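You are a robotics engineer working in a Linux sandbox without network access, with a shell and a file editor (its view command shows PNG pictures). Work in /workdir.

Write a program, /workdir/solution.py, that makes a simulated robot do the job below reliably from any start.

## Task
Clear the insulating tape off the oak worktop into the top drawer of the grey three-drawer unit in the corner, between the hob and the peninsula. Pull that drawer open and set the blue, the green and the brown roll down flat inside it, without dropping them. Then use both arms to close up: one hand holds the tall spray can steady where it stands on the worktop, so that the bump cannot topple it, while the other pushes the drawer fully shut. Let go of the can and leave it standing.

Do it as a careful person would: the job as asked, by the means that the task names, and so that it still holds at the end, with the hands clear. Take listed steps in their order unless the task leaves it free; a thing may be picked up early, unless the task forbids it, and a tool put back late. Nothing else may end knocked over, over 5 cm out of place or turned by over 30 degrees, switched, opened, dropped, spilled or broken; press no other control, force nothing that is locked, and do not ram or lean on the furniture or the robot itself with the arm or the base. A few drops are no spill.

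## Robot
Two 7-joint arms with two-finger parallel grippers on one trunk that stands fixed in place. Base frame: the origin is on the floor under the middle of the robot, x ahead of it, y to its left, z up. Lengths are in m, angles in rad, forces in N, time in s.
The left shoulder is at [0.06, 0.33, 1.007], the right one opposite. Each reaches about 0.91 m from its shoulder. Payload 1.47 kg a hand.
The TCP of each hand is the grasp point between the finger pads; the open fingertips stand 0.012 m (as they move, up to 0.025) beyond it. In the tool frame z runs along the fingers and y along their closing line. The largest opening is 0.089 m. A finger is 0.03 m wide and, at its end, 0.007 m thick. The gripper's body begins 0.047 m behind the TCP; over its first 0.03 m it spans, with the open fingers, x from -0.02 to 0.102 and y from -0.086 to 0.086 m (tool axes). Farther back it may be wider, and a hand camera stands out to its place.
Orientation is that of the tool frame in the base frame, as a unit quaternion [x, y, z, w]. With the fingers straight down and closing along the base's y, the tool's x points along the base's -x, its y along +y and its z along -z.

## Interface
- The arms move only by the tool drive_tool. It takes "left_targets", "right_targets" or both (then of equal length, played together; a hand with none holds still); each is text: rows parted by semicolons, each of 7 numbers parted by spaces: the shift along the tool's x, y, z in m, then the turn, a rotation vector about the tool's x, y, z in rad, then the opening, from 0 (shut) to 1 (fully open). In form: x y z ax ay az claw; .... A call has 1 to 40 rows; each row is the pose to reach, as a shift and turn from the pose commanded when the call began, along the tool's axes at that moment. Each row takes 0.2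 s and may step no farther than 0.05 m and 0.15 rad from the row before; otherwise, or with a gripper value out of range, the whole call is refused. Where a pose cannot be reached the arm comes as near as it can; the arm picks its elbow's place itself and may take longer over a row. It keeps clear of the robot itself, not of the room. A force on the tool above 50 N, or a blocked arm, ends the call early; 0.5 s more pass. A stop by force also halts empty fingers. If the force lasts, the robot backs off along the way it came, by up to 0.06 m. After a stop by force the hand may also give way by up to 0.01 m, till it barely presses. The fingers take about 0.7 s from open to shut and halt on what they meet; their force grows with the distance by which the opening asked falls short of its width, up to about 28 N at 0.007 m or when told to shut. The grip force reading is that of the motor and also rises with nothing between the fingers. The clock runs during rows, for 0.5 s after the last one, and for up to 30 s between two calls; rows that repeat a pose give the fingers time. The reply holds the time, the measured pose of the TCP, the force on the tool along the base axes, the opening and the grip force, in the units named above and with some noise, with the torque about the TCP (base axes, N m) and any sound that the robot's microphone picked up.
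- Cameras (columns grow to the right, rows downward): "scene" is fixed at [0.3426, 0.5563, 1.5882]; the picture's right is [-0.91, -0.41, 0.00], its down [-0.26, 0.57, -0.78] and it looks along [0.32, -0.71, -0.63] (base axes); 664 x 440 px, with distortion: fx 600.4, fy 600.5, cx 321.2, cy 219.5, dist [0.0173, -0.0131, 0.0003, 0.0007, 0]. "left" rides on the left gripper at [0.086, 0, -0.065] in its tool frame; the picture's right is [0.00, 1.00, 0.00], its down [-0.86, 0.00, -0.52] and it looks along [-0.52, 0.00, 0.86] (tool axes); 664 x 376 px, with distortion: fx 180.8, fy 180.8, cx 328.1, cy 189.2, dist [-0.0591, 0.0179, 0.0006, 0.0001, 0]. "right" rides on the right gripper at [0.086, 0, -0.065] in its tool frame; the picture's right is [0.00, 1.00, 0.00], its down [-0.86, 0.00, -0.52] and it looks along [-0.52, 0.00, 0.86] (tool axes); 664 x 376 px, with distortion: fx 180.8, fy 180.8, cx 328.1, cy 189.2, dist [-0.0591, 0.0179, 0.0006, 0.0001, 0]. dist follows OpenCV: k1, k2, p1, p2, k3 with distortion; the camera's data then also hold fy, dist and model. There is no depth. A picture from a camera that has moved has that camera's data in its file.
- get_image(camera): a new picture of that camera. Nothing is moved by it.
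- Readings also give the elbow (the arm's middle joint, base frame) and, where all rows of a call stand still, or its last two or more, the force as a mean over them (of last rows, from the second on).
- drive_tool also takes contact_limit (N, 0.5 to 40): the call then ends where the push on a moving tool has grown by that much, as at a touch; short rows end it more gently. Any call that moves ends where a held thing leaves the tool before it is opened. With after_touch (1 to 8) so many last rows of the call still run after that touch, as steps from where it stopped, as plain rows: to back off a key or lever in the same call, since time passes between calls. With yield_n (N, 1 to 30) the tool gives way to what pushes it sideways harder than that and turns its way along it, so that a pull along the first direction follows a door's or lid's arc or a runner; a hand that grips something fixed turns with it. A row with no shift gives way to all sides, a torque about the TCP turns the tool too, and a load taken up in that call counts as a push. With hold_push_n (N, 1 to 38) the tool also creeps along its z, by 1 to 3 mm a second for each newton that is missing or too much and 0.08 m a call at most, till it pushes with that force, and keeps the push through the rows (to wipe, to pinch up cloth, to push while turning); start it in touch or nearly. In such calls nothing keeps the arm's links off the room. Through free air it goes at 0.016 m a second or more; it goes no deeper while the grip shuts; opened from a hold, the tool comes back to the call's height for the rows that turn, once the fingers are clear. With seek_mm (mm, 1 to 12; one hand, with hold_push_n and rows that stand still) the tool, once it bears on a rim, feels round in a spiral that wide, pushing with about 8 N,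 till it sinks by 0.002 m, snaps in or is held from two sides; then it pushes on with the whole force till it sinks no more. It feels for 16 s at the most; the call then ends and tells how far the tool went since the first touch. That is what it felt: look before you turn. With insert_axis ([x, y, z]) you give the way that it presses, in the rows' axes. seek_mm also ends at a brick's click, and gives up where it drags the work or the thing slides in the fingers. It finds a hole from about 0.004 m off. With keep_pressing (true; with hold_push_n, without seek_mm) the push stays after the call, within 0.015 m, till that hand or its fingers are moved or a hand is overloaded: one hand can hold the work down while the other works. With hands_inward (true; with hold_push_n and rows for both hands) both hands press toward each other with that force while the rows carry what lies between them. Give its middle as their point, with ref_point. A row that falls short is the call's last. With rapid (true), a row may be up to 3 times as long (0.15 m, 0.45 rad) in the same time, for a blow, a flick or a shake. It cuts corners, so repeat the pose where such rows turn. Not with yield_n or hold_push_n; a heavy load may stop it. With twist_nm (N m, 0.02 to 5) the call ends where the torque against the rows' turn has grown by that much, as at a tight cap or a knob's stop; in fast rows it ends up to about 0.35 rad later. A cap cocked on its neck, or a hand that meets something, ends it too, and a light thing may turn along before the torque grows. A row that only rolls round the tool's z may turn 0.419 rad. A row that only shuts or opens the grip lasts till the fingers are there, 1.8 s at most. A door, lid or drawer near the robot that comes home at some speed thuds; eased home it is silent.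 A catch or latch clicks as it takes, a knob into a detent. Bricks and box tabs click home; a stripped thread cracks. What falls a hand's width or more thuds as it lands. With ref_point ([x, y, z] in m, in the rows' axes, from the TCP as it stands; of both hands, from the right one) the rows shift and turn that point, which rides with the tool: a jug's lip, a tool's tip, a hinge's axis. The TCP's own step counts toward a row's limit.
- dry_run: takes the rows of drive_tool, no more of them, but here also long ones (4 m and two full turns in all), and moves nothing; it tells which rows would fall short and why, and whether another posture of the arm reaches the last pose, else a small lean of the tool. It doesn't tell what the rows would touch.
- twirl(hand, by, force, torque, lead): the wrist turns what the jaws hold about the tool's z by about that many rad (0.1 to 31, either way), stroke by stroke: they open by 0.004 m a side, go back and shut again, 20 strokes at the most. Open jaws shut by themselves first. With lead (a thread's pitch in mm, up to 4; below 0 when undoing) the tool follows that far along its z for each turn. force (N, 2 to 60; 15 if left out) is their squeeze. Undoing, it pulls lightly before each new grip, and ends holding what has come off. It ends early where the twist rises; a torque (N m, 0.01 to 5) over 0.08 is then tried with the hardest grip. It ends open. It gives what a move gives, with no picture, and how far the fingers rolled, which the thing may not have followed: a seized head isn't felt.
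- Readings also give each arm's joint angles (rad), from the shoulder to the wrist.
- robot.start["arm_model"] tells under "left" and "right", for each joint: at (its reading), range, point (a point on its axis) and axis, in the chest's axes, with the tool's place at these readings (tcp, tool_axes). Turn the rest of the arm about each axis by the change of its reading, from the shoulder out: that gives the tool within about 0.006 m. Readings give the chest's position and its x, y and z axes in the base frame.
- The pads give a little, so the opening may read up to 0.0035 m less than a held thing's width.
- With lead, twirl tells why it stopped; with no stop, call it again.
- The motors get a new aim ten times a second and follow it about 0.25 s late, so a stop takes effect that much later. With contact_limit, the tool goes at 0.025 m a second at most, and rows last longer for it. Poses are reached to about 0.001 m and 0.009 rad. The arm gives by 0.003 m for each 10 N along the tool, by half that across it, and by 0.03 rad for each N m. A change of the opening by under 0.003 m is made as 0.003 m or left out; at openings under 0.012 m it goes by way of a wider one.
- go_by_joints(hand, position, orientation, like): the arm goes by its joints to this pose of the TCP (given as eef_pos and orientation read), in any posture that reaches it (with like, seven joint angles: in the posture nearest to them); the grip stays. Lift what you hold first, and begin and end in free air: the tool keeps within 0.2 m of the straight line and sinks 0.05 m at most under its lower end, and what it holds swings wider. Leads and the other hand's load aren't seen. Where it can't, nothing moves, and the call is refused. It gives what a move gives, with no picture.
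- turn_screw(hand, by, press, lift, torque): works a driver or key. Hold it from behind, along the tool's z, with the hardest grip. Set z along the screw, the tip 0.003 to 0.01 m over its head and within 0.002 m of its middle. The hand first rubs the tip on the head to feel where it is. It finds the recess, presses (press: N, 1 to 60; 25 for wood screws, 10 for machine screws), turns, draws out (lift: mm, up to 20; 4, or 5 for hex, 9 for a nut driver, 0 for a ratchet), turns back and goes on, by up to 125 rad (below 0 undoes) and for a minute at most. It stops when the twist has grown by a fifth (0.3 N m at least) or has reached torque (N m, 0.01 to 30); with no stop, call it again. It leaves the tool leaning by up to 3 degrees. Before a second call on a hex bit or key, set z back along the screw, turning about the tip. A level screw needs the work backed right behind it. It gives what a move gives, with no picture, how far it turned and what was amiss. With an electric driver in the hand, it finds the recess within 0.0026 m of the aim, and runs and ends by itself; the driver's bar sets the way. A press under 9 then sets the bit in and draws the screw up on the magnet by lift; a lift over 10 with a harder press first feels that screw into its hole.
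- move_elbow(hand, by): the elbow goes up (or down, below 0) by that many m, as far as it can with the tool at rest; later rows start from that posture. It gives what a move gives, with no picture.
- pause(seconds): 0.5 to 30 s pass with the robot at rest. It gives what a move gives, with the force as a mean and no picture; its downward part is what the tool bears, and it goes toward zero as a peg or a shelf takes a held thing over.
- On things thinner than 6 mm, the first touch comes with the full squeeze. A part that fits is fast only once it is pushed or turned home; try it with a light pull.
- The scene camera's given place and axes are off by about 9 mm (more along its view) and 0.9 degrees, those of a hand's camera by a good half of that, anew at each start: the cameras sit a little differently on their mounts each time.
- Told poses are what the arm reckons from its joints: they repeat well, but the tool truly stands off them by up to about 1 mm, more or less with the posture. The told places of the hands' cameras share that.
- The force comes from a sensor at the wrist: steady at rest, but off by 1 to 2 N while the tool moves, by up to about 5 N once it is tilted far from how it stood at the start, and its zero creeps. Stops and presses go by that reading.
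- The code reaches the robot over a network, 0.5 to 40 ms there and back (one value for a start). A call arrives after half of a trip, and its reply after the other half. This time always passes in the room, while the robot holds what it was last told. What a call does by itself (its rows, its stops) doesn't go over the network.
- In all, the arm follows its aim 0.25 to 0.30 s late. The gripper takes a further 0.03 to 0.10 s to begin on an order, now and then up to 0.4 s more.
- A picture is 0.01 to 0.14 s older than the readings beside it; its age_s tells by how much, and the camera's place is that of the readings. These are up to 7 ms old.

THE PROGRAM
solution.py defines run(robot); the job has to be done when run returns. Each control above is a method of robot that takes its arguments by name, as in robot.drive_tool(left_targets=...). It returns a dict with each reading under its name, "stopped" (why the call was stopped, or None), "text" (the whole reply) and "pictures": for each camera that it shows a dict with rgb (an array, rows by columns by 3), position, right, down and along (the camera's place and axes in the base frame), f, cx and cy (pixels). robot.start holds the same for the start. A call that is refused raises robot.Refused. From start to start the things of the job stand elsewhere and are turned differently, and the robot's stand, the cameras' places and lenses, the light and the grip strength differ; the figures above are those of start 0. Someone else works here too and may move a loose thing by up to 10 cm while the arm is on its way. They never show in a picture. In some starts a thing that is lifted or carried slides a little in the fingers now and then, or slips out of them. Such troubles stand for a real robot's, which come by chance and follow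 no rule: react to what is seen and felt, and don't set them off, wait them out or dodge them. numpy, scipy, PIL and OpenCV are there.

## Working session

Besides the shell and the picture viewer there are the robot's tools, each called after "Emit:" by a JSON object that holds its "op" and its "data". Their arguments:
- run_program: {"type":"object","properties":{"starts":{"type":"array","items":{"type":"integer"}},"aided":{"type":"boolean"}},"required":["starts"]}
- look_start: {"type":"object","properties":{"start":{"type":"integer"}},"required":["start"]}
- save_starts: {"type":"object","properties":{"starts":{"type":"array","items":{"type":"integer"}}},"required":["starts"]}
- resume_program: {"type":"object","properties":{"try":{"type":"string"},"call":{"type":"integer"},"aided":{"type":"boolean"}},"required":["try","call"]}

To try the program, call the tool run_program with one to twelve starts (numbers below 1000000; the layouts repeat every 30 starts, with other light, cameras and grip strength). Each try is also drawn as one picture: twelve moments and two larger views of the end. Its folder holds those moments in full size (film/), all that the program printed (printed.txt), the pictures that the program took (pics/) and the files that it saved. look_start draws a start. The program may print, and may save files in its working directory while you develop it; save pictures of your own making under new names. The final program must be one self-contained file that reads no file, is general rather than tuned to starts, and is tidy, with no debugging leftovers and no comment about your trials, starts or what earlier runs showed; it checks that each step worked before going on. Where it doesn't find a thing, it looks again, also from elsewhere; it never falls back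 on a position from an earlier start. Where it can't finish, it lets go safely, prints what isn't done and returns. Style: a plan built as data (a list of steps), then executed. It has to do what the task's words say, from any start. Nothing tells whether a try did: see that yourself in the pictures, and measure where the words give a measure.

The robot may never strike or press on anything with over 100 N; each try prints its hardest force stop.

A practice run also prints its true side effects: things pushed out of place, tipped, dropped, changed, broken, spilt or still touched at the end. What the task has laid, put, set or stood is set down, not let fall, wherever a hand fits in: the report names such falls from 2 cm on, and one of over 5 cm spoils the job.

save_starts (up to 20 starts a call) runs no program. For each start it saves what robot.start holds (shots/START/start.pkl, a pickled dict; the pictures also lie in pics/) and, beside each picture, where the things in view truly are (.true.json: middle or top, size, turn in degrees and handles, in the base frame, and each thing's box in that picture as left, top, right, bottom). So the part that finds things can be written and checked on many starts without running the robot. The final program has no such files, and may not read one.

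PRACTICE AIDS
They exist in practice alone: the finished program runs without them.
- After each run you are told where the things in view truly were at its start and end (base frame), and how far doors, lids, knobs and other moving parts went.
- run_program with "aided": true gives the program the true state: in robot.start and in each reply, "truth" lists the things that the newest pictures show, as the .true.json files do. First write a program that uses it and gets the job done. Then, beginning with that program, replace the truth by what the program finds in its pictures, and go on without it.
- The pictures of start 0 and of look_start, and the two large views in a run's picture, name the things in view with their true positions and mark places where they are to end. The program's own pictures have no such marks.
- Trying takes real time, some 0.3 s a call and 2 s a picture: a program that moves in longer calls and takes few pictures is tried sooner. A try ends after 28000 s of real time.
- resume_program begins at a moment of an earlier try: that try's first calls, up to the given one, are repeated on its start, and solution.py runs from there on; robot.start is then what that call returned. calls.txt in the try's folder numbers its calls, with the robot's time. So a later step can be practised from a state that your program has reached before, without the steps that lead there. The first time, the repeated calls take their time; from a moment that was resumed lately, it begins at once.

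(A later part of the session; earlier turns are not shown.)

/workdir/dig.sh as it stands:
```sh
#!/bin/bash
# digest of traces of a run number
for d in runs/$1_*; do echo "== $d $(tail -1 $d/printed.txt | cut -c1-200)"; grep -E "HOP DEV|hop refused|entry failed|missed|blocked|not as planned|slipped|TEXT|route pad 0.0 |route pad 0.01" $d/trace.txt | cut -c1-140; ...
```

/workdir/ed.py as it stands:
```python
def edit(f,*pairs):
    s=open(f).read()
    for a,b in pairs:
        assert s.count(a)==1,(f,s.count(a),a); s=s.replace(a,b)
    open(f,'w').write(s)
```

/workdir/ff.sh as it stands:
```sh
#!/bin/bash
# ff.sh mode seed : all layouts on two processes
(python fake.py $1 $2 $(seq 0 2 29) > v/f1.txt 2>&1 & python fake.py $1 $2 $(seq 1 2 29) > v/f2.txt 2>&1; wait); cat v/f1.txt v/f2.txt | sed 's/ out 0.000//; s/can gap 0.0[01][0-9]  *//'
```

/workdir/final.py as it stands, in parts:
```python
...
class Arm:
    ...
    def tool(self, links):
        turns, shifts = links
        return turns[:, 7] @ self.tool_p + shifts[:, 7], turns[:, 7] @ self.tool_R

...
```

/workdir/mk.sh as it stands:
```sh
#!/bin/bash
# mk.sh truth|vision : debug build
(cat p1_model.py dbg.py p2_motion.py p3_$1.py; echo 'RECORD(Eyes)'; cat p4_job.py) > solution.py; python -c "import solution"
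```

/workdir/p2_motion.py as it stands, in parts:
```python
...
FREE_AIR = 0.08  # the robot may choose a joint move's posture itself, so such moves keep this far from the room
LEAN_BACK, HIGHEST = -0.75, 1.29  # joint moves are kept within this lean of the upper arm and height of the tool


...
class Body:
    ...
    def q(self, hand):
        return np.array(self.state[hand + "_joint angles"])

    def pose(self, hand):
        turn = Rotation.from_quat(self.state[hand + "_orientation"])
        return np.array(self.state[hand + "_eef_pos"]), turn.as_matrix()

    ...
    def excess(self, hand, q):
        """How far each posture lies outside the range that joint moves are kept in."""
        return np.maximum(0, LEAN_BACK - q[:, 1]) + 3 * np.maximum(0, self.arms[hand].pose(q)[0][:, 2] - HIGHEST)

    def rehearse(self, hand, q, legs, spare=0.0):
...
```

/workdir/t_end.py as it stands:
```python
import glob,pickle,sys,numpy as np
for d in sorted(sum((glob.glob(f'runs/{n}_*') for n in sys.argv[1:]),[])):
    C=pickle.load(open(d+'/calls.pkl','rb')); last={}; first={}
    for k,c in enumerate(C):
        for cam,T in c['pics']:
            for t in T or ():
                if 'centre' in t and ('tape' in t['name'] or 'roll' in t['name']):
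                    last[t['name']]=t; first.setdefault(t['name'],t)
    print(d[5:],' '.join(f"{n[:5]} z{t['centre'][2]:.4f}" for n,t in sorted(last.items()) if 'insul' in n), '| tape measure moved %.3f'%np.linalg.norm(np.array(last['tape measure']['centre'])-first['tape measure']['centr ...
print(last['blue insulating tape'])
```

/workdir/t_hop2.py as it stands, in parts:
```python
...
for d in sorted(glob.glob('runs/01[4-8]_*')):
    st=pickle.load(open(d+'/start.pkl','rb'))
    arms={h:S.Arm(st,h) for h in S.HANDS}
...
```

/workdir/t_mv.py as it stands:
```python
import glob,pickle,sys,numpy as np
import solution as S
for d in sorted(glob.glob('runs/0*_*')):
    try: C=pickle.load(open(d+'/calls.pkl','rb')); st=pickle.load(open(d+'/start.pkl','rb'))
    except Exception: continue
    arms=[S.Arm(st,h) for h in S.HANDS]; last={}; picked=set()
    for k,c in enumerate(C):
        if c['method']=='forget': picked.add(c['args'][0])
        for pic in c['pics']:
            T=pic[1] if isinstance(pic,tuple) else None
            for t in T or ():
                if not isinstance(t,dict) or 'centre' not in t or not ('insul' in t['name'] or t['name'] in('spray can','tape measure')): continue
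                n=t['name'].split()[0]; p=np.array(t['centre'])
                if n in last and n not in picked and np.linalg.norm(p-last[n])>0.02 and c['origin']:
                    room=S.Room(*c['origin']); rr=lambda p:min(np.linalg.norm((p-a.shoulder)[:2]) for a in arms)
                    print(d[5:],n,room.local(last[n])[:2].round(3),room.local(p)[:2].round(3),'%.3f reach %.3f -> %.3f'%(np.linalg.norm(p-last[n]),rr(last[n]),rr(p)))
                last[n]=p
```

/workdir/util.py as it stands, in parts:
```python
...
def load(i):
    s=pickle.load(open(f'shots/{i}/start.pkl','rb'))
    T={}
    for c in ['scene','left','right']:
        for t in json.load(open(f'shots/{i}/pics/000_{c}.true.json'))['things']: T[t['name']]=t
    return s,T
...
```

Emit:
{"op": "run_program", "data": {"starts": [117,66,71,74,75,80,87,93,94,96,97,98], "aided": true}}

```text
start 117: the program ran to its end; ended at 268 s after 200 calls; force stops 0; side effects: none; picture: runs/021_start117/film.png
truly, at the start (base frame, m): upper corner drawer middle [0.811, -0.21, 0.756], slid to 0.0 (shut 0.0, open 0.42); blue insulating tape middle [0.837, 0.0, 0.919], turned 180.0 degrees; green insulating tape middle [0.845, -0.11, 0.919], turned -46.0 degrees; brown insulating tape middle [0.84, -0.231, 0.919], turned -51.0 degrees; spray can middle [0.765, 0.16, 0.999], turned -114.0 degrees; lid middle [0.765, 0.16, 1.083], turned -114.0 degrees
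truly, at the end (base frame, m): upper corner drawer middle [0.811, -0.21, 0.756], slid to 0.0 (shut 0.0, open 0.42); spray can middle [0.765, 0.16, 0.999], turned -113.0 degrees
truly, parts that move: upper corner drawer slides from 0 (shut) to 420 (open) mm: 0 at the start, 0 to 292.6 on the way, 0 at the end; medium corner drawer slides from 0 (shut) to 420 (open) mm: 0 at the start, 0 to 0 on the way, 0 at the end; hob zone four key slides from 0 (shut) to 2 (open) mm: -0 at the start, -0 to -0 on the way, -0 at the end; hob zone three key slides from 0 (shut) to 2 (open) mm: -0 at the start, -0 to -0 on the way, -0 at the end; hob zone two key slides from 0 (shut) to 2 (open) mm: -0 at the start, -0 to -0 on the way, -0 at the end; narrow peninsula cupboard door turns from 0 (shut) to 88 (open) degrees: 0 at the start, 0 to 0 on the way, 0 at the end; hob zone one key slides from 0 (shut) to 2 (open) mm: -0 at the start, -0 to -0 on the way, -0 at the end
Done.

start 66: the program ran to its end; ended at 292 s after 202 calls; force stops 0; side effects: none; picture: runs/021_start66/film.png
truly, at the start (base frame, m): upper corner drawer middle [0.687, 0.39, 0.756], slid to 0.0 (shut 0.0, open 0.42); blue insulating tape middle [0.566, 0.581, 0.919], turned -49.0 degrees; green insulating tape middle [0.626, 0.505, 0.919], turned -51.0 degrees; brown insulating tape middle [0.73, 0.397, 0.919], turned -127.0 degrees; spray can middle [0.552, 0.698, 0.999], turned -148.0 degrees; lid middle [0.552, 0.698, 1.083], turned -148.0 degrees
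truly, at the end (base frame, m): upper corner drawer middle [0.687, 0.39, 0.756], slid to 0.0 (shut 0.0, open 0.42); spray can middle [0.552, 0.697, 0.999], turned -148.0 degrees; lid middle [0.552, 0.697, 1.083], turned -148.0 degrees
truly, parts that move: upper corner drawer slides from 0 (shut) to 420 (open) mm: 0 at the start, 0 to 257.3 on the way, 0 at the end; hob zone four key slides from 0 (shut) to 2 (open) mm: -0 at the start, -0 to -0 on the way, -0 at the end; hob zone three key slides from 0 (shut) to 2 (open) mm: -0 at the start, -0 to -0 on the way, -0 at the end; narrow peninsula cupboard door turns from 0 (shut) to 88 (open) degrees: 0 at the start, 0 to 0 on the way, 0 at the end; medium corner drawer slides from 0 (shut) to 420 (open) mm: 0 at the start, 0 to 0 on the way, 0 at the end
Done.

start 71: the program ran to its end; ended at 260 s after 203 calls; force stops 0; side effects: none; picture: runs/021_start71/film.png
truly, at the start (base frame, m): upper corner drawer middle [0.811, -0.26, 0.756], slid to 0.0 (shut 0.0, open 0.42); blue insulating tape middle [0.836, -0.035, 0.919], turned -77.0 degrees; green insulating tape middle [0.843, -0.161, 0.92], turned -23.0 degrees; brown insulating tape middle [0.85, -0.31, 0.919], turned 180.0 degrees; spray can middle [0.648, 0.074, 0.999], turned -15.0 degrees; lid middle [0.648, 0.074, 1.083], turned -15.0 degrees
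truly, at the end (base frame, m): upper corner drawer middle [0.811, -0.26, 0.756], slid to 0.0 (shut 0.0, open 0.42); spray can middle [0.647, 0.074, 0.999], turned -15.0 degrees
truly, parts that move: upper corner drawer slides from 0 (shut) to 420 (open) mm: 0 at the start, 0 to 294.6 on the way, 0 at the end; medium corner drawer slides from 0 (shut) to 420 (open) mm: 0 at the start, 0 to 0 on the way, 0 at the end; hob zone four key slides from 0 (shut) to 2 (open) mm: -0 at the start, -0 to -0 on the way, -0 at the end; narrow peninsula cupboard door turns from 0 (shut) to 88 (open) degrees: 0 at the start, 0 to 0 on the way, 0 at the end; hob zone three key slides from 0 (shut) to 2 (open) mm: -0 at the start, -0 to -0 on the way, -0 at the end; hob zone two key slides from 0 (shut) to 2 (open) mm: -0 at the start, -0 to -0 on the way, -0 at the end; hob zone one key slides from 0 (shut) to 2 (open) mm: -0 at the start, -0 to -0 on the way, -0 at the end
Done.

start 74: the program ran to its end; ended at 264 s after 197 calls; force stops 0; side effects: none; picture: runs/021_start74/film.png
truly, at the start (base frame, m): upper corner drawer middle [0.761, -0.26, 0.756], slid to 0.0 (shut 0.0, open 0.42); blue insulating tape middle [0.806, -0.058, 0.919], turned -133.0 degrees; green insulating tape middle [0.809, -0.178, 0.92], turned -30.0 degrees; brown insulating tape middle [0.782, -0.31, 0.919], turned 180.0 degrees; spray can middle [0.681, 0.054, 0.999], turned 25.0 degrees; lid middle [0.681, 0.054, 1.083], turned 25.0 degrees
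truly, at the end (base frame, m): upper corner drawer middle [0.761, -0.26, 0.756], slid to 0.0 (shut 0.0, open 0.42); spray can middle [0.681, 0.054, 0.999], turned 26.0 degrees
truly, parts that move: upper corner drawer slides from 0 (shut) to 420 (open) mm: 0 at the start, 0 to 293.9 on the way, 0 at the end; hob zone four key slides from 0 (shut) to 2 (open) mm: -0 at the start, -0 to -0 on the way, -0 at the end; hob zone three key slides from 0 (shut) to 2 (open) mm: -0 at the start, -0 to -0 on the way, -0 at the end; medium corner drawer slides from 0 (shut) to 420 (open) mm: 0 at the start, 0 to 0 on the way, 0 at the end; narrow peninsula cupboard door turns from 0 (shut) to 88 (open) degrees: 0 at the start, 0 to 0 on the way, 0 at the end; hob zone two key slides from 0 (shut) to 2 (open) mm: -0 at the start, -0 to -0 on the way, -0 at the end; hob zone one key slides from 0 (shut) to 2 (open) mm: -0 at the start, -0 to -0 on the way, -0 at the end
Done.

start 75: the program ran to its end; ended at 296 s after 202 calls; force stops 0; side effects: none; picture: runs/021_start75/film.png
truly, at the start (base frame, m): upper corner drawer middle [0.758, 0.461, 0.756], slid to 0.0 (shut 0.0, open 0.42); blue insulating tape middle [0.648, 0.649, 0.919], turned -135.0 degrees; green insulating tape middle [0.725, 0.576, 0.92], turned -46.0 degrees; brown insulating tape middle [0.81, 0.452, 0.919], turned 144.0 degrees; spray can middle [0.539, 0.716, 0.999], turned -127.0 degrees; lid middle [0.539, 0.716, 1.083], turned -127.0 degrees
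truly, at the end (base frame, m): upper corner drawer middle [0.758, 0.461, 0.756], slid to 0.0 (shut 0.0, open 0.42); spray can middle [0.539, 0.716, 0.999], turned -127.0 degrees; lid middle [0.539, 0.716, 1.083], turned -127.0 degrees; hob zone four key middle [0.23, 0.831, 0.915], slid to -0.0 (shut 0.0, open 0.002); hob zone three key middle [0.194, 0.866, 0.915], slid to -0.0 (shut 0.0, open 0.002)
truly, parts that move: upper corner drawer slides from 0 (shut) to 420 (open) mm: 0 at the start, 0 to 300.4 on the way, 0 at the end; hob zone four key slides from 0 (shut) to 2 (open) mm: -0 at the start, -0 to -0 on the way, -0 at the end; hob zone three key slides from 0 (shut) to 2 (open) mm: -0 at the start, -0 to -0 on the way, -0 at the end; medium corner drawer slides from 0 (shut) to 420 (open) mm: 0 at the start, 0 to 0 on the way, 0 at the end; narrow peninsula cupboard door turns from 0 (shut) to 88 (open) degrees: 0 at the start, 0 to 0 on the way, 0 at the end; hob zone two key slides from 0 (shut) to 2 (open) mm: -0 at the start, -0 to -0 on the way, -0 at the end; hob zone one key slides from 0 (shut) to 2 (open) mm: -0 at the start, -0 to -0 on the way, -0 at the end
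Done.

start 80: the program ran to its end; ended at 273 s after 196 calls; force stops 0; side effects: none; picture: runs/021_start80/film.png
truly, at the start (base frame, m): upper corner drawer middle [0.811, -0.16, 0.756], slid to 0.0 (shut 0.0, open 0.42); blue insulating tape middle [0.848, 0.058, 0.919], turned 50.0 degrees; green insulating tape middle [0.831, -0.098, 0.919], turned 5.0 degrees; brown insulating tape middle [0.837, -0.214, 0.919], turned 71.0 degrees; spray can middle [0.656, 0.228, 0.999], turned -98.0 degrees; lid middle [0.656, 0.228, 1.083], turned -98.0 degrees
truly, at the end (base frame, m): upper corner drawer middle [0.811, -0.16, 0.756], slid to 0.0 (shut 0.0, open 0.42); spray can middle [0.656, 0.228, 0.999], turned -97.0 degrees; lid middle [0.656, 0.228, 1.083], turned -97.0 degrees
truly, parts that move: upper corner drawer slides from 0 (shut) to 420 (open) mm: 0 at the start, 0 to 293.9 on the way, 0 at the end; hob zone four key slides from 0 (shut) to 2 (open) mm: -0 at the start, -0 to -0 on the way, -0 at the end; hob zone three key slides from 0 (shut) to 2 (open) mm: -0 at the start, -0 to -0 on the way, -0 at the end; medium corner drawer slides from 0 (shut) to 420 (open) mm: 0 at the start, 0 to 0 on the way, 0 at the end; narrow peninsula cupboard door turns from 0 (shut) to 88 (open) degrees: 0 at the start, 0 to 0 on the way, 0 at the end; hob zone two key slides from 0 (shut) to 2 (open) mm: -0 at the start, -0 to -0 on the way, -0 at the end; hob zone one key slides from 0 (shut) to 2 (open) mm: -0 at the start, -0 to -0 on the way, -0 at the end
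Done.

start 87: the program ran to its end; ended at 270 s after 192 calls; force stops 0; side effects: none; picture: runs/021_start87/film.png
truly, at the start (base frame, m): upper corner drawer middle [0.811, -0.21, 0.756], slid to 0.0 (shut 0.0, open 0.42); blue insulating tape middle [0.837, 0.0, 0.919], turned 180.0 degrees; green insulating tape middle [0.845, -0.11, 0.919], turned -46.0 degrees; brown insulating tape middle [0.84, -0.231, 0.919], turned -51.0 degrees; spray can middle [0.765, 0.16, 0.999], turned -114.0 degrees; lid middle [0.765, 0.16, 1.083], turned -114.0 degrees
truly, at the end (base frame, m): upper corner drawer middle [0.811, -0.21, 0.756], slid to 0.0 (shut 0.0, open 0.42); spray can middle [0.765, 0.16, 0.999], turned -114.0 degrees
truly, parts that move: upper corner drawer slides from 0 (shut) to 420 (open) mm: 0 at the start, 0 to 293.8 on the way, 0 at the end; medium corner drawer slides from 0 (shut) to 420 (open) mm: 0 at the start, 0 to 0 on the way, 0 at the end; hob zone four key slides from 0 (shut) to 2 (open) mm: -0 at the start, -0 to -0 on the way, -0 at the end; narrow peninsula cupboard door turns from 0 (shut) to 88 (open) degrees: 0 at the start, 0 to 0 on the way, 0 at the end; hob zone three key slides from 0 (shut) to 2 (open) mm: -0 at the start, -0 to -0 on the way, -0 at the end; hob zone two key slides from 0 (shut) to 2 (open) mm: -0 at the start, -0 to -0 on the way, -0 at the end; hob zone one key slides from 0 (shut) to 2 (open) mm: -0 at the start, -0 to -0 on the way, -0 at the end
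Done.

start 93: the program ran to its end; ended at 278 s after 200 calls; force stops 0; side effects: none; picture: runs/021_start93/film.png
truly, at the start (base frame, m): upper corner drawer middle [0.722, 0.355, 0.756], slid to 0.0 (shut 0.0, open 0.42); blue insulating tape middle [0.614, 0.538, 0.919], turned -118.0 degrees; green insulating tape middle [0.687, 0.46, 0.919], turned 176.0 degrees; brown insulating tape middle [0.754, 0.344, 0.919], turned 92.0 degrees; spray can middle [0.563, 0.685, 0.999], turned 67.0 degrees; lid middle [0.563, 0.685, 1.083], turned 67.0 degrees; hob zone four key middle [0.194, 0.725, 0.915], slid to -0.0 (shut 0.0, open 0.002)
truly, at the end (base frame, m): upper corner drawer middle [0.722, 0.355, 0.756], slid to 0.0 (shut 0.0, open 0.42); spray can middle [0.563, 0.685, 0.999], turned 67.0 degrees; lid middle [0.563, 0.685, 1.083], turned 67.0 degrees; hob zone four key middle [0.194, 0.725, 0.915], slid to -0.0 (shut 0.0, open 0.002)
truly, parts that move: upper corner drawer slides from 0 (shut) to 420 (open) mm: 0 at the start, 0 to 298.7 on the way, 0 at the end; hob zone four key slides from 0 (shut) to 2 (open) mm: -0 at the start, -0 to -0 on the way, -0 at the end; hob zone three key slides from 0 (shut) to 2 (open) mm: -0 at the start, -0 to -0 on the way, -0 at the end; medium corner drawer slides from 0 (shut) to 420 (open) mm: 0 at the start, 0 to 0 on the way, 0 at the end; narrow peninsula cupboard door turns from 0 (shut) to 88 (open) degrees: 0 at the start, 0 to 0 on the way, 0 at the end
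Done.

start 94: the program ran to its end; ended at 270 s after 185 calls; force stops 0; side effects: none; picture: runs/021_start94/film.png
truly, at the start (base frame, m): upper corner drawer middle [0.758, 0.39, 0.756], slid to 0.0 (shut 0.0, open 0.42); blue insulating tape middle [0.632, 0.535, 0.919], turned -17.0 degrees; green insulating tape middle [0.738, 0.476, 0.919], turned -87.0 degrees; brown insulating tape middle [0.816, 0.403, 0.919], turned 99.0 degrees; spray can middle [0.573, 0.643, 0.999], turned -157.0 degrees; lid middle [0.573, 0.643, 1.083], turned -157.0 degrees; hob zone four key middle [0.23, 0.76, 0.915], slid to -0.0 (shut 0.0, open 0.002); hob zone three key middle [0.194, 0.795, 0.915], slid to -0.0 (shut 0.0, open 0.002)
truly, at the end (base frame, m): upper corner drawer middle [0.758, 0.39, 0.756], slid to -0.0 (shut 0.0, open 0.42); spray can middle [0.573, 0.643, 0.999], turned -157.0 degrees; lid middle [0.573, 0.643, 1.083], turned -157.0 degrees; hob zone four key middle [0.23, 0.76, 0.915], slid to -0.0 (shut 0.0, open 0.002)
truly, parts that move: upper corner drawer slides from 0 (shut) to 420 (open) mm: 0 at the start, 0 to 294.9 on the way, -0 at the end; hob zone four key slides from 0 (shut) to 2 (open) mm: -0 at the start, -0 to -0 on the way, -0 at the end; hob zone three key slides from 0 (shut) to 2 (open) mm: -0 at the start, -0 to -0 on the way, -0 at the end; hob zone two key slides from 0 (shut) to 2 (open) mm: -0 at the start, -0 to -0 on the way, -0 at the end; hob zone one key slides from 0 (shut) to 2 (open) mm: -0 at the start, -0 to -0 on the way, -0 at the end; medium corner drawer slides from 0 (shut) to 420 (open) mm: 0 at the start, 0 to 0 on the way, 0 at the end; narrow peninsula cupboard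 door turns from 0 (shut) to 88 (open) degrees: 0 at the start, 0 to 0 on the way, 0 at the end
Done.

start 96: the program ran to its end; ended at 280 s after 190 calls; force stops 0; side effects: none; picture: runs/021_start96/film.png
truly, at the start (base frame, m): upper corner drawer middle [0.687, 0.39, 0.756], slid to 0.0 (shut 0.0, open 0.42); blue insulating tape middle [0.566, 0.581, 0.919], turned -49.0 degrees; green insulating tape middle [0.626, 0.505, 0.919], turned -51.0 degrees; brown insulating tape middle [0.73, 0.398, 0.919], turned -127.0 degrees; spray can middle [0.552, 0.698, 0.999], turned -148.0 degrees; lid middle [0.552, 0.698, 1.083], turned -148.0 degrees
truly, at the end (base frame, m): upper corner drawer middle [0.687, 0.39, 0.756], slid to -0.0 (shut 0.0, open 0.42); spray can middle [0.551, 0.697, 0.999], turned -148.0 degrees; lid middle [0.551, 0.697, 1.083], turned -148.0 degrees
truly, parts that move: upper corner drawer slides from 0 (shut) to 420 (open) mm: 0 at the start, 0 to 268.2 on the way, -0 at the end; hob zone four key slides from 0 (shut) to 2 (open) mm: -0 at the start, -0 to -0 on the way, -0 at the end; hob zone three key slides from 0 (shut) to 2 (open) mm: -0 at the start, -0 to -0 on the way, -0 at the end; medium corner drawer slides from 0 (shut) to 420 (open) mm: 0 at the start, 0 to 0 on the way, 0 at the end; narrow peninsula cupboard door turns from 0 (shut) to 88 (open) degrees: 0 at the start, 0 to 0 on the way, 0 at the end
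Done.

start 97: the program ran to its end; ended at 284 s after 206 calls; force stops 0; side effects: none; picture: runs/021_start97/film.png
truly, at the start (base frame, m): upper corner drawer middle [0.722, 0.425, 0.756], slid to 0.0 (shut 0.0, open 0.42); blue insulating tape middle [0.612, 0.619, 0.919], turned -18.0 degrees; green insulating tape middle [0.66, 0.523, 0.919], turned 52.0 degrees; brown insulating tape middle [0.75, 0.425, 0.919], turned -73.0 degrees; spray can middle [0.432, 0.658, 0.999], turned 146.0 degrees; lid middle [0.432, 0.658, 1.083], turned 146.0 degrees
truly, at the end (base frame, m): upper corner drawer middle [0.722, 0.425, 0.756], slid to 0.0 (shut 0.0, open 0.42); spray can middle [0.432, 0.658, 0.999], turned 145.0 degrees; lid middle [0.432, 0.658, 1.083], turned 145.0 degrees
truly, parts that move: upper corner drawer slides from 0 (shut) to 420 (open) mm: 0 at the start, 0 to 297.6 on the way, 0 at the end; hob zone four key slides from 0 (shut) to 2 (open) mm: -0 at the start, -0 to -0 on the way, -0 at the end; hob zone three key slides from 0 (shut) to 2 (open) mm: -0 at the start, -0 to -0 on the way, -0 at the end; medium corner drawer slides from 0 (shut) to 420 (open) mm: 0 at the start, 0 to 0 on the way, 0 at the end; narrow peninsula cupboard door turns from 0 (shut) to 88 (open) degrees: 0 at the start, 0 to 0 on the way, 0 at the end; hob zone two key slides from 0 (shut) to 2 (open) mm: -0 at the start, -0 to -0 on the way, -0 at the end
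Done.

start 98: the program ran to its end; ended at 274 s after 191 calls; force stops 0; side effects: none; picture: runs/021_start98/film.png
truly, at the start (base frame, m): upper corner drawer middle [0.687, 0.461, 0.756], slid to 0.0 (shut 0.0, open 0.42); blue insulating tape middle [0.543, 0.641, 0.919], turned -112.0 degrees; green insulating tape middle [0.61, 0.572, 0.919], turned -117.0 degrees; brown insulating tape middle [0.742, 0.432, 0.919], turned -174.0 degrees; spray can middle [0.614, 0.698, 0.999], turned -136.0 degrees
truly, at the end (base frame, m): upper corner drawer middle [0.687, 0.461, 0.756], slid to 0.0 (shut 0.0, open 0.42); spray can middle [0.614, 0.698, 0.999], turned -136.0 degrees; lid middle [0.614, 0.698, 1.083], turned -136.0 degrees
truly, parts that move: upper corner drawer slides from 0 (shut) to 420 (open) mm: 0 at the start, 0 to 268.6 on the way, 0 at the end; medium corner drawer slides from 0 (shut) to 420 (open) mm: 0 at the start, 0 to 0 on the way, 0 at the end; narrow peninsula cupboard door turns from 0 (shut) to 88 (open) degrees: 0 at the start, 0 to 0 on the way, 0 at the end
Done.
```

```bash
cd /workdir; ./dig.sh 021; python t_end.py 021 | cut -c1-200; sed -i 's/01\[4-8\]/021/' t_hop2.py && python t_hop2.py | head -6; python t_mv.py 2>/dev/null | tail -8 | cut -c1-200
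```

```text
== runs/021_start117 Done.
[  539] route pad 0.01 ends [0.03  0.024] nodes 3
== runs/021_start66 Done.
[  178] missed blue
== runs/021_start71 Done.
[  387] missed brown
[  544] route pad 0.01 ends [0.03 0.02] nodes 4
== runs/021_start74 Done.
[   50] route pad 0.01 ends [0.03 0.03] nodes 3
[  122] entry failed
[  549] route pad 0.01 ends [0.03  0.024] nodes 3
== runs/021_start75 Done.
[  286] missed green
[  612] HOP DEVIATED 1.70
[  612] entry failed
== runs/021_start80 Done.
== runs/021_start87 Done.
[  529] route pad 0.01 ends [0.03  0.025] nodes 3
== runs/021_start93 Done.
[  174] missed blue
== runs/021_start94 Done.
[  545] HOP DEVIATED 1.41
[  545] entry failed
== runs/021_start96 Done.
== runs/021_start97 Done.
[  172] missed blue
[  585] HOP DEVIATED 0.31
== runs/021_start98 Done.
021_start117 blue  z0.7380 brown z0.7380 green z0.7380 | tape measure moved 0.000
021_start66 blue  z0.7380 brown z0.7380 green z0.7380 | tape measure moved 0.000
021_start71 blue  z0.7380 brown z0.7380 green z0.7380 | tape measure moved 0.000
021_start74 blue  z0.7380 brown z0.7380 green z0.7380 | tape measure moved 0.000
021_start75 blue  z0.7380 brown z0.7380 green z0.7380 | tape measure moved 0.000
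021_start80 blue  z0.7380 brown z0.7380 green z0.7380 | tape measure moved 0.000
021_start87 blue  z0.7380 brown z0.7380 green z0.7380 | tape measure moved 0.000
021_start93 blue  z0.7380 brown z0.7380 green z0.7380 | tape measure moved 0.000
021_start94 blue  z0.7380 brown z0.7380 green z0.7380 | tape measure moved 0.000
021_start96 blue  z0.7380 brown z0.7380 green z0.7380 | tape measure moved 0.000
021_start97 blue  z0.7380 brown z0.7380 green z0.7380 | tape measure moved 0.000
021_start98 blue  z0.7380 brown z0.7380 green z0.7380 | tape measure moved 0.000
{'name': 'blue insulating tape', 'centre': [0.649, 0.51, 0.738], 'size': [0.062, 0.062, 0.019], 'yaw': -8.0, 'tilt': 0, 'foot_top_z': [0.728, 0.747]}
1.70 r [ 0.49  0.   -0.47  2.41  0.5  -0.24 -0.71] [ 0.85  0.31 -0.26  2.65  0.18 -1.41  0.18] [ 0.63 -0.38  1.01] [ 0.51 -0.07  1.03] bow 0.047 rise 0.000 turn 0.87 [ 0.81 -0.1  -0.58]
1.41 r [-0.23 -0.09  0.13  2.4   0.28 -0.29 -1.09] [-0.17  0.06  0.39  2.86 -0.28 -1.29 -0.14] [ 0.64 -0.43  1.09] [ 0.5  -0.16  1.04] bow 0.040 rise 0.000 turn 0.92 [ 0.88 -0.17 -0.44]
0.31 r [-0.   -0.02  0.12  2.09  0.94  0.82  0.26] [-0.11 -0.    0.65  2.17  0.89  0.26  1.13] [ 0.59 -0.16  1.03] [ 0.58 -0.03  1.03] bow 0.010 rise 0.000 turn 0.61 [ 0.32  0.63 -0.71]
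0.28 l [ 0.79 -0.3  -1.09  1.5   0.48  1.69 -0.97] [ 0.6  -0.74 -1.14  1.69  0.6   1.75 -1.8 ] [0.48 0.4  1.26] [0.35 0.5  1.3 ] bow 0.008 rise 0.000 turn 0.92 [ 0.25 -0.63 -0.73]
0.27 l [-1.2  -0.05 -0.46  1.61  0.88  2.31 -2.44] [-1.19 -0.05  0.06  1.24  0.73  2.2  -2.61] [0.21 0.62 1.24] [0.34 0.55 1.3 ] bow 0.011 rise 0.000 turn 0.75 [ 0.64 -0.62 -0.46]
0.27 r [-0.19 -0.02 -0.15  1.91  1.02  1.37 -1.39] [-0.05  0.05  0.51  2.02  1.05  0.43 -0.35] [ 0.57 -0.31  1.12] [ 0.61 -0.03  1.07] bow 0.032 rise 0.000 turn 0.73 [ 0.31  0.78 -0.55]
017_start95 blue [0.24  0.228] [0.314 0.246] 0.076 reach 0.820 -> 0.885
018_start101 blue [0.24  0.224] [0.176 0.155] 0.094 reach 0.830 -> 0.747
018_start131 blue [0.239 0.225] [0.274 0.213] 0.037 reach 0.830 -> 0.859
021_start66 blue [0.264 0.221] [0.339 0.241] 0.078 reach 0.565 -> 0.631
021_start71 brown [ 0.254 -0.05 ] [ 0.154 -0.043] 0.100 reach 0.790 -> 0.690
021_start75 green [0.274 0.109] [0.308 0.147] 0.051 reach 0.709 -> 0.726
021_start93 blue [0.268 0.206] [0.258 0.294] 0.088 reach 0.592 -> 0.552
021_start97 blue [0.274 0.215] [0.221 0.196] 0.055 reach 0.623 -> 0.580
```

```bash
cd /workdir && for s in 75 94; do grep -B6 -A14 "HOP DEVIATED" runs/021_start$s/trace.txt | grep -v "hop fine" | cut -c1-190; echo; done
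```

```text
[  595] hop right like [0.561, -0.001, -0.545, 2.408, 0.499, -0.231, -0.717] bow 0.043 sag 0.001 self 0.160
[  602] r t252.3 loc[-0.466, -0.509, 1.008] e[0.0, 0.0, -1.5] F[-0.8, 1.9, 0.2] w0.0 q[0.49, 0.0, -0.47, 2.41, 0.5, -0.24, -0.71]  
[  602] hop right like [0.848, 0.313, -0.261, 2.652, 0.18, -1.412, 0.177] bow 0.048 sag 0.000 self 0.055
[  612] r t255.5 loc[-0.335, -0.203, 1.034] e[0.0, 0.4, 0.2] F[-0.9, 3.6, 0.5] w0.0 q[2.55, -1.34, -1.6, 2.6, 0.06, -1.58, -1.23]  
[  612] HOP DEVIATED 1.70
[  612] entry failed
[  612] route pad 0.06 ends [0.03 0.03] nodes 3
[  620] r t258.5 loc[-0.298, -0.188, 1.274] e[-0.5, -0.1, -0.2] F[-0.6, 3.6, 0.8] w0.0 q[2.52, -0.89, -1.07, 2.13, 0.78, -1.26, -1.4]  
[  620] hop right like [2.243, -0.796, -0.863, 2.223, 0.233, -0.907, -1.209] bow 0.022 sag 0.000 self 0.073
[  625] r t259.9 loc[-0.353, -0.08, 1.444] e[-0.1, -0.7, 0.1] F[-0.9, 4.2, 0.8] w0.0 q[2.16, -0.74, -0.86, 2.23, 0.21, -0.89, -1.1]  
[  625] hop right like [1.968, -0.704, -0.659, 2.312, -0.313, -0.552, -1.02] bow 0.018 sag 0.000 self 0.113
[  628] r t261.3 loc[-0.421, 0.093, 1.448] e[-0.1, 0.2, -0.5] F[-0.9, 3.8, 0.4] w0.0 q[1.93, -0.68, -0.65, 2.31, -0.35, -0.57, -0.97]  
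[  628] hop right like [1.42, -0.522, -0.252, 2.489, -1.403, 0.157, -0.641] bow 0.073 sag 0.000 self 0.142
[  634] r t263.3 loc[-0.401, 0.149, 1.13] e[0.3, -0.4, -0.0] F[-1.3, 2.7, -0.4] w0.0 q[1.37, -0.52, -0.21, 2.49, -1.38, 0.13, -0.65]  
[  634] hop right like [0.758, -0.18, 0.515, 2.692, -2.386, 0.736, -0.347] bow 0.036 sag 0.000 self 0.091
[  639] r t265.2 loc[-0.387, 0.077, 0.927] e[-0.0, 0.2, 0.1] F[-1.1, 3.2, 0.3] w0.0 q[0.76, -0.18, 0.52, 2.69, -2.4, 0.74, -0.34]  

[  529] hop right like [-0.348, -0.092, 0.233, 2.403, 0.206, -0.29, -1.015] bow 0.040 sag 0.000 self 0.163
[  535] r t230.3 loc[-0.446, -0.491, 1.087] e[-0.1, 0.4, -0.5] F[-0.3, -0.4, -0.4] w0.0 q[-0.23, -0.09, 0.13, 2.4, 0.28, -0.29, -1.09]  
[  535] hop right like [-0.172, 0.06, 0.393, 2.858, -0.285, -1.289, -0.138] bow 0.040 sag 0.000 self 0.063
[  545] r t233.4 loc[-0.358, -0.204, 1.042] e[0.4, 0.1, -0.3] F[0.0, -0.4, -0.6] w0.0 q[-1.58, -1.11, 1.49, 2.76, -0.35, -1.63, 0.99]  
[  545] HOP DEVIATED 1.41
[  545] entry failed
[  545] route pad 0.06 ends [0.03  0.027] nodes 2
[  551] r t236.1 loc[-0.281, -0.297, 1.236] e[-0.4, -0.2, 0.4] F[-0.6, -0.2, -0.7] w0.0 q[-1.74, -0.71, 1.26, 2.06, -0.88, -1.21, 1.22]  
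[  551] hop right like [-0.743, -0.501, 1.014, 2.364, -1.876, -0.525, 0.627] bow 0.033 sag 0.000 self 0.079
[  556] r t237.9 loc[-0.322, -0.091, 0.988] e[-0.6, 0.9, -0.0] F[-0.3, -0.1, -0.5] w0.0 q[-0.72, -0.5, 1.0, 2.37, -1.87, -0.51, 0.62]  
[  556] hop right like [0.259, -0.292, 0.765, 2.672, -2.869, 0.157, 0.034] bow 0.025 sag 0.000 self 0.042
[  561] r t239.8 loc[-0.393, 0.052, 0.868] e[0.4, 0.4, -0.3] F[-0.4, -0.5, -0.1] w0.0 q[0.28, -0.29, 0.74, 2.67, -2.85, 0.16, 0.0]  
[  566] r t241.5 loc[-0.323, 0.071, 0.784] e[-0.1, 0.3, -0.2] F[-0.7, -0.1, -0.5] w0.0 q[0.17, 0.33, 0.8, 2.51, -2.61, 0.56, -0.54]  
[  570] r t242.9 loc[-0.298, 0.071, 0.785] e[-0.1, -0.2, 0.0] F[-0.3, 0.1, -0.5] w0.0 q[0.19, 0.39, 0.76, 2.43, -2.59, 0.55, -0.6]  
[  594] r t248.1 loc[-0.03, 0.071, 0.784] e[-0.7, -0.6, -0.8] F[-3.0, -3.1, -0.5] w0.0 q[0.52, 1.02, 0.45, 1.36, -1.93, 0.26, -1.49]  
[  605] r t250.3 loc[0.001, 0.071, 0.784] e[-8.3, -8.8, -0.9] F[-0.6, 0.0, -0.3] w0.0 q[0.55, 1.13, 0.46, 1.21, -1.76, 0.26, -1.7] stopped in row 2 (right hand): the force on the tool change
[  605] pushed 12 True 0.00012575216295588191
```

```bash
cd /workdir && sed -i "s#runs/021_\*#runs/0[12][1-8]_*#" t_hop2.py && sed -i "s#    st=pickle.load(open(d+'/start.pkl','rb'))#    if int(d[5:8])<13: continue\n    st=pickle.load(open(d+'/start.pkl','rb'))#" t_hop2.py && python t_hop2.py >/dev/null; python - <<'EOF'
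import pickle, numpy as np, solution as S
np.set_printoptions(precision=2,suppress=True,linewidth=200)
rows=pickle.load(open('v/hops2.pkl','rb'))
print(len(rows))
st=pickle.load(open('runs/021_start75/start.pkl','rb')); print(np.array(st['arm_model']['right']['range']))
for r in sorted(rows,key=lambda r:r['g'][5])[:30]:
    print(f"{r['dev']:.2f}",r['h'][0],r['g'],r['p'][-1],r['R'][-1][:,2],r['R'][-1][:,0],r['d'][5:])
EOF
```

```text
1927
[[-3.05  3.05]
 [-2.02  2.06]
 [-3.05  3.05]
 [-0.05  3.16]
 [-3.05  3.05]
 [-1.66  3.11]
 [-3.05  3.05]]
1.70 r [ 0.85  0.31 -0.26  2.65  0.18 -1.41  0.18] [ 0.51 -0.07  1.03] [0.91 0.41 0.04] [ 0.02 -0.14  0.99] 021_start75
0.04 r [-0.16 -0.7  -0.84  2.15 -2.31 -1.35  1.89] [ 0.27 -0.44  1.24] [ 0.84  0.49 -0.24] [ 0.36 -0.16  0.92] 018_start112
0.01 r [ 1.37  0.6   0.44  2.82  1.75 -1.3   1.87] [ 0.25 -0.14  0.84] [ 0.89 -0.08 -0.44] [-0.09 -1.    0.  ] 018_start107
0.03 r [ 1.59  0.38 -0.84  2.69 -0.09 -1.3  -2.66] [0.41 0.05 1.01] [ 0.66  0.74 -0.1 ] [-0.21  0.05 -0.98] 014_start68
1.41 r [-0.17  0.06  0.39  2.86 -0.28 -1.29 -0.14] [ 0.5  -0.16  1.04] [ 0.88  0.47 -0.06] [-0.04  0.18  0.98] 021_start94
0.03 r [ 1.69  0.38 -0.89  2.71 -0.04 -1.28 -2.65] [0.4  0.06 1.  ] [ 0.67  0.74 -0.11] [-0.21  0.05 -0.98] 017_start92
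0.07 l [-0.27 -0.71 -0.74  2.04 -2.63 -1.23  1.6 ] [0.26 0.5  1.21] [ 0.84 -0.17 -0.51] [ 0.42 -0.38  0.83] 014_start75
0.02 r [ 1.29 -0.14 -0.11  2.42  1.81 -1.22  1.28] [ 0.4  -0.16  1.08] [ 0.88 -0.23 -0.41] [-0.44 -0.71 -0.55] 018_start107
0.01 l [ 1.69 -0.48 -1.41  1.45 -1.72 -1.19  1.07] [0.41 0.18 1.49] [ 0.12 -0.92  0.36] [-0.57  0.24  0.79] 018_start117
3.15 l [ 1.45 -0.21 -1.11  1.8  -1.   -1.18  0.7 ] [0.41 0.07 1.5 ] [ 0.19 -0.79  0.58] [-0.48  0.45  0.76] 018_start117
0.01 r [ 0.99  0.23  0.19  3.03  0.35 -1.17  0.  ] [ 0.29 -0.    0.87] [ 0.59  0.63 -0.5 ] [0.34 0.37 0.86] 015_start76
0.03 r [ 0.22  0.2   1.21  2.77  0.96 -1.16  2.92] [0.33 0.03 0.97] [ 0.79  0.5  -0.36] [-0.38 -0.06 -0.92] 017_start91
0.08 r [ 0.98  0.09  0.03  2.85  0.16 -1.12  0.07] [0.35 0.05 0.98] [ 0.63  0.73 -0.26] [0.24 0.13 0.96] 015_start76
0.02 r [ 1.11 -0.41  0.52  2.76  2.2  -1.04 -2.48] [ 0.26 -0.16  1.  ] [ 0.83 -0.01 -0.56] [ 0.02  1.   -0.  ] 021_start80
9.00 r [-0.45  0.46  0.99  2.98 -0.1  -1.    2.67] [ 0.38 -0.06  0.86] [ 0.54  0.64 -0.54] [-0.35 -0.42 -0.84] 017_start91
0.12 r [ 1.06  0.    0.6   2.76  1.93 -0.97 -2.04] [ 0.27 -0.11  0.91] [ 0.77  0.01 -0.63] [-0.01  1.    0.  ] 014_start65
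0.11 r [ 2.24 -0.8  -0.86  2.22  0.23 -0.91 -1.21] [0.41 0.   1.44] [0.55 0.66 0.51] [-0.48 -0.24  0.84] 021_start75
0.03 r [ 0.34  0.87  0.78  2.19  0.57 -0.87  2.35] [0.45 0.14 0.79] [ 0.56  0.55 -0.62] [-0.44 -0.43 -0.79] 021_start66
0.02 r [ 0.29  0.88  0.86  2.15  0.72 -0.81  2.18] [0.45 0.14 0.79] [ 0.53  0.53 -0.66] [-0.47 -0.47 -0.75] 021_start96
0.04 r [ 1.01 -0.18  0.33  2.45  2.16 -0.8  -1.97] [ 0.32 -0.06  0.98] [ 0.68  0.12 -0.72] [0.44 0.72 0.54] 014_start65
0.01 r [ 0.11  0.91  0.99  2.15  0.75 -0.79  2.02] [0.48 0.11 0.81] [ 0.53  0.53 -0.67] [-0.47 -0.47 -0.75] 013_start63
0.01 r [ 0.1  -0.35 -0.41  2.29 -2.23 -0.78  1.66] [ 0.45 -0.27  1.09] [ 0.65  0.48 -0.59] [0.49 0.33 0.81] 018_start112
0.02 r [ 0.45  0.77  0.65  2.2   0.59 -0.77  2.44] [0.45 0.14 0.79] [ 0.54  0.54 -0.64] [-0.46 -0.45 -0.76] 017_start91
0.01 r [ 0.1   0.54  0.82  2.12  0.4  -0.74  2.07] [0.57 0.11 1.01] [ 0.74  0.6  -0.31] [ 0.05 -0.51 -0.86] 017_start91
0.02 r [ 1.49  0.95 -0.57  2.06  0.07 -0.73 -2.63] [0.45 0.21 0.79] [ 0.61  0.61 -0.5 ] [-0.36 -0.35 -0.86] 014_start68
0.04 r [ 1.5   0.96 -0.57  2.04  0.07 -0.72 -2.62] [0.45 0.21 0.79] [ 0.61  0.61 -0.5 ] [-0.36 -0.35 -0.86] 017_start92
0.02 r [ 0.49  0.73  0.66  2.15  0.74 -0.69  2.35] [0.44 0.15 0.81] [ 0.53  0.52 -0.67] [-0.48 -0.47 -0.74] 014_start66
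0.01 r [ 0.38  0.85  0.6   2.04  0.47 -0.66  2.43] [0.52 0.14 0.79] [ 0.56  0.55 -0.62] [-0.44 -0.44 -0.78] 021_start94
0.04 r [ 0.1   0.1   1.2   2.49  0.84 -0.64  2.56] [0.35 0.13 1.  ] [ 0.6   0.64 -0.47] [-0.32 -0.34 -0.88] 021_start97
0.02 r [ 0.87  0.67 -0.69  1.7  -0.29 -0.63 -2.29] [ 0.75 -0.01  1.1 ] [ 0.9   0.42 -0.13] [-0.21  0.14 -0.97] 016_start84
```

```bash
cd /workdir && python - <<'EOF'
from ed import edit
edit('p2_motion.py',
('''LEAN_BACK, HIGHEST = -0.75, 1.29  # joint moves are kept within this lean of the upper arm and height of the tool
''','''# Joint moves are kept within this lean of the upper arm, bend of the wrist and height of the tool.
LEAN_BACK, WRIST_BACK, HIGHEST = -0.75, -0.9, 1.29
'''),
('''        return np.maximum(0, LEAN_BACK - q[:, 1]) + 3 * np.maximum(0, self.arms[hand].pose(q)[0][:, 2] - HIGHEST)
''','''        height = self.arms[hand].pose(q)[0][:, 2]
        return np.maximum(0, [LEAN_BACK - q[:, 1], WRIST_BACK - q[:, 5], 3 * (height - HIGHEST)]).sum(0)
'''))
EOF
./mk.sh vision; ./ff.sh - 3 | awk '{printf "%s; ", $0} END {print ""}' | sed 's/ down / d/g; s/ in 3//g; s/calls //g'; grep -c "route pad 0.0 " v/fake_*.txt | grep -v ":0"
```

```text
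0 Done. 20s 110 d3 ; 2 Done. 25s 113 d3 entry; 4 Done. 21s 106 d3 ; 6 Done. 24s 117 d3 ; 8 Done. 25s 108 d3 ; 10 Done. 25s 121 d3 ; 12 Done. 21s 107 d3 ; 14 Done. 20s 107 d3 ; 16 Done. 23s 109 d3 ; 18 Done. 25s 115 d3 entry; 20 Done. 25s 111 d3 ; 22 Done. 57s 134 d4 ; 24 Done. 21s 106 d3 ; 26 Done. 29s 116 d3 entry; 28 Done. 25s 111 d3 entry; 1 Done. 20s 112 d3 ; 3 Done. 23s 104 d3 ; 5 Done. 52s 128 d4 ; 7 Done. 21s 114 d3 entry; 9 Done. 19s 101 d3 ; 11 Done. 21s 109 d3 ; 13 Done. 19s 109 d3 entry; 15 Done. 20s 108 d3 ; 17 Done. 25s 109 d3 ; 19 Done. 22s 109 d3 ; 21 Done. 23s 107 d3 ; 23 Done. 23s 117 d3 ; 25 Done. 22s 109 d3 ; 27 Done. 25s 114 d3 ; 29 Done. 23s 113 d3 entry; 
v/fake_17.txt:1
```

```bash
cd /workdir && (./ff.sh ms 4 > v/ff_ms4.txt; awk '{printf "%s; ", $0} END {print ""}' v/ff_ms4.txt | sed 's/ down / d/g; s/ in 3//g; s/calls //g' | fold -w 2000)
```

```text
Still running in the background as job /tmp/bash_jobs.1000/38f9b902ae02 (pid 8170).
```

```bash
cd /workdir && grep -v "Done. .* in 3" v/ff_ms4.txt | cut -c1-400; echo; grep -c "Done. .* in 3" v/ff_ms4.txt; grep -E "DROP|SHORT|ball" v/ff_ms4.txt | cut -c1-250
```

```text
3 Stopped: the blue roll could not be put in the drawer.  33s calls 87 down 2 in 3 out 0.300 can gap 0.048  not slipped moved blue to [0.208 0.177] reach 0.551 slip blue [-0.02  0.08  0.95]

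29
10 Done. 40s calls 133 down 3 in 3 slipped missed slip blue [ 0.07 -0.02  0.96] moved green to [0.328 0.061] reach 0.883 SHORT
20 Done. 31s calls 123 down 3 in 3 missed slipped moved green to [0.304 0.044] reach 0.867 SHORT slip green [0.27 0.04 0.95]
5 Done. 89s calls 137 down 3 in 3 hold the spray ca left ball 61 w 0.089 drive_tool slipped slip blue [-0.04  0.28  0.96] moved can to [0.066 0.161] reach 0.686
11 Done. 30s calls 126 down 3 in 3 missed blocked slipped moved green to [0.28  0.026] reach 0.822 SHORT slip green [-0.05 -0.06  0.81]
```

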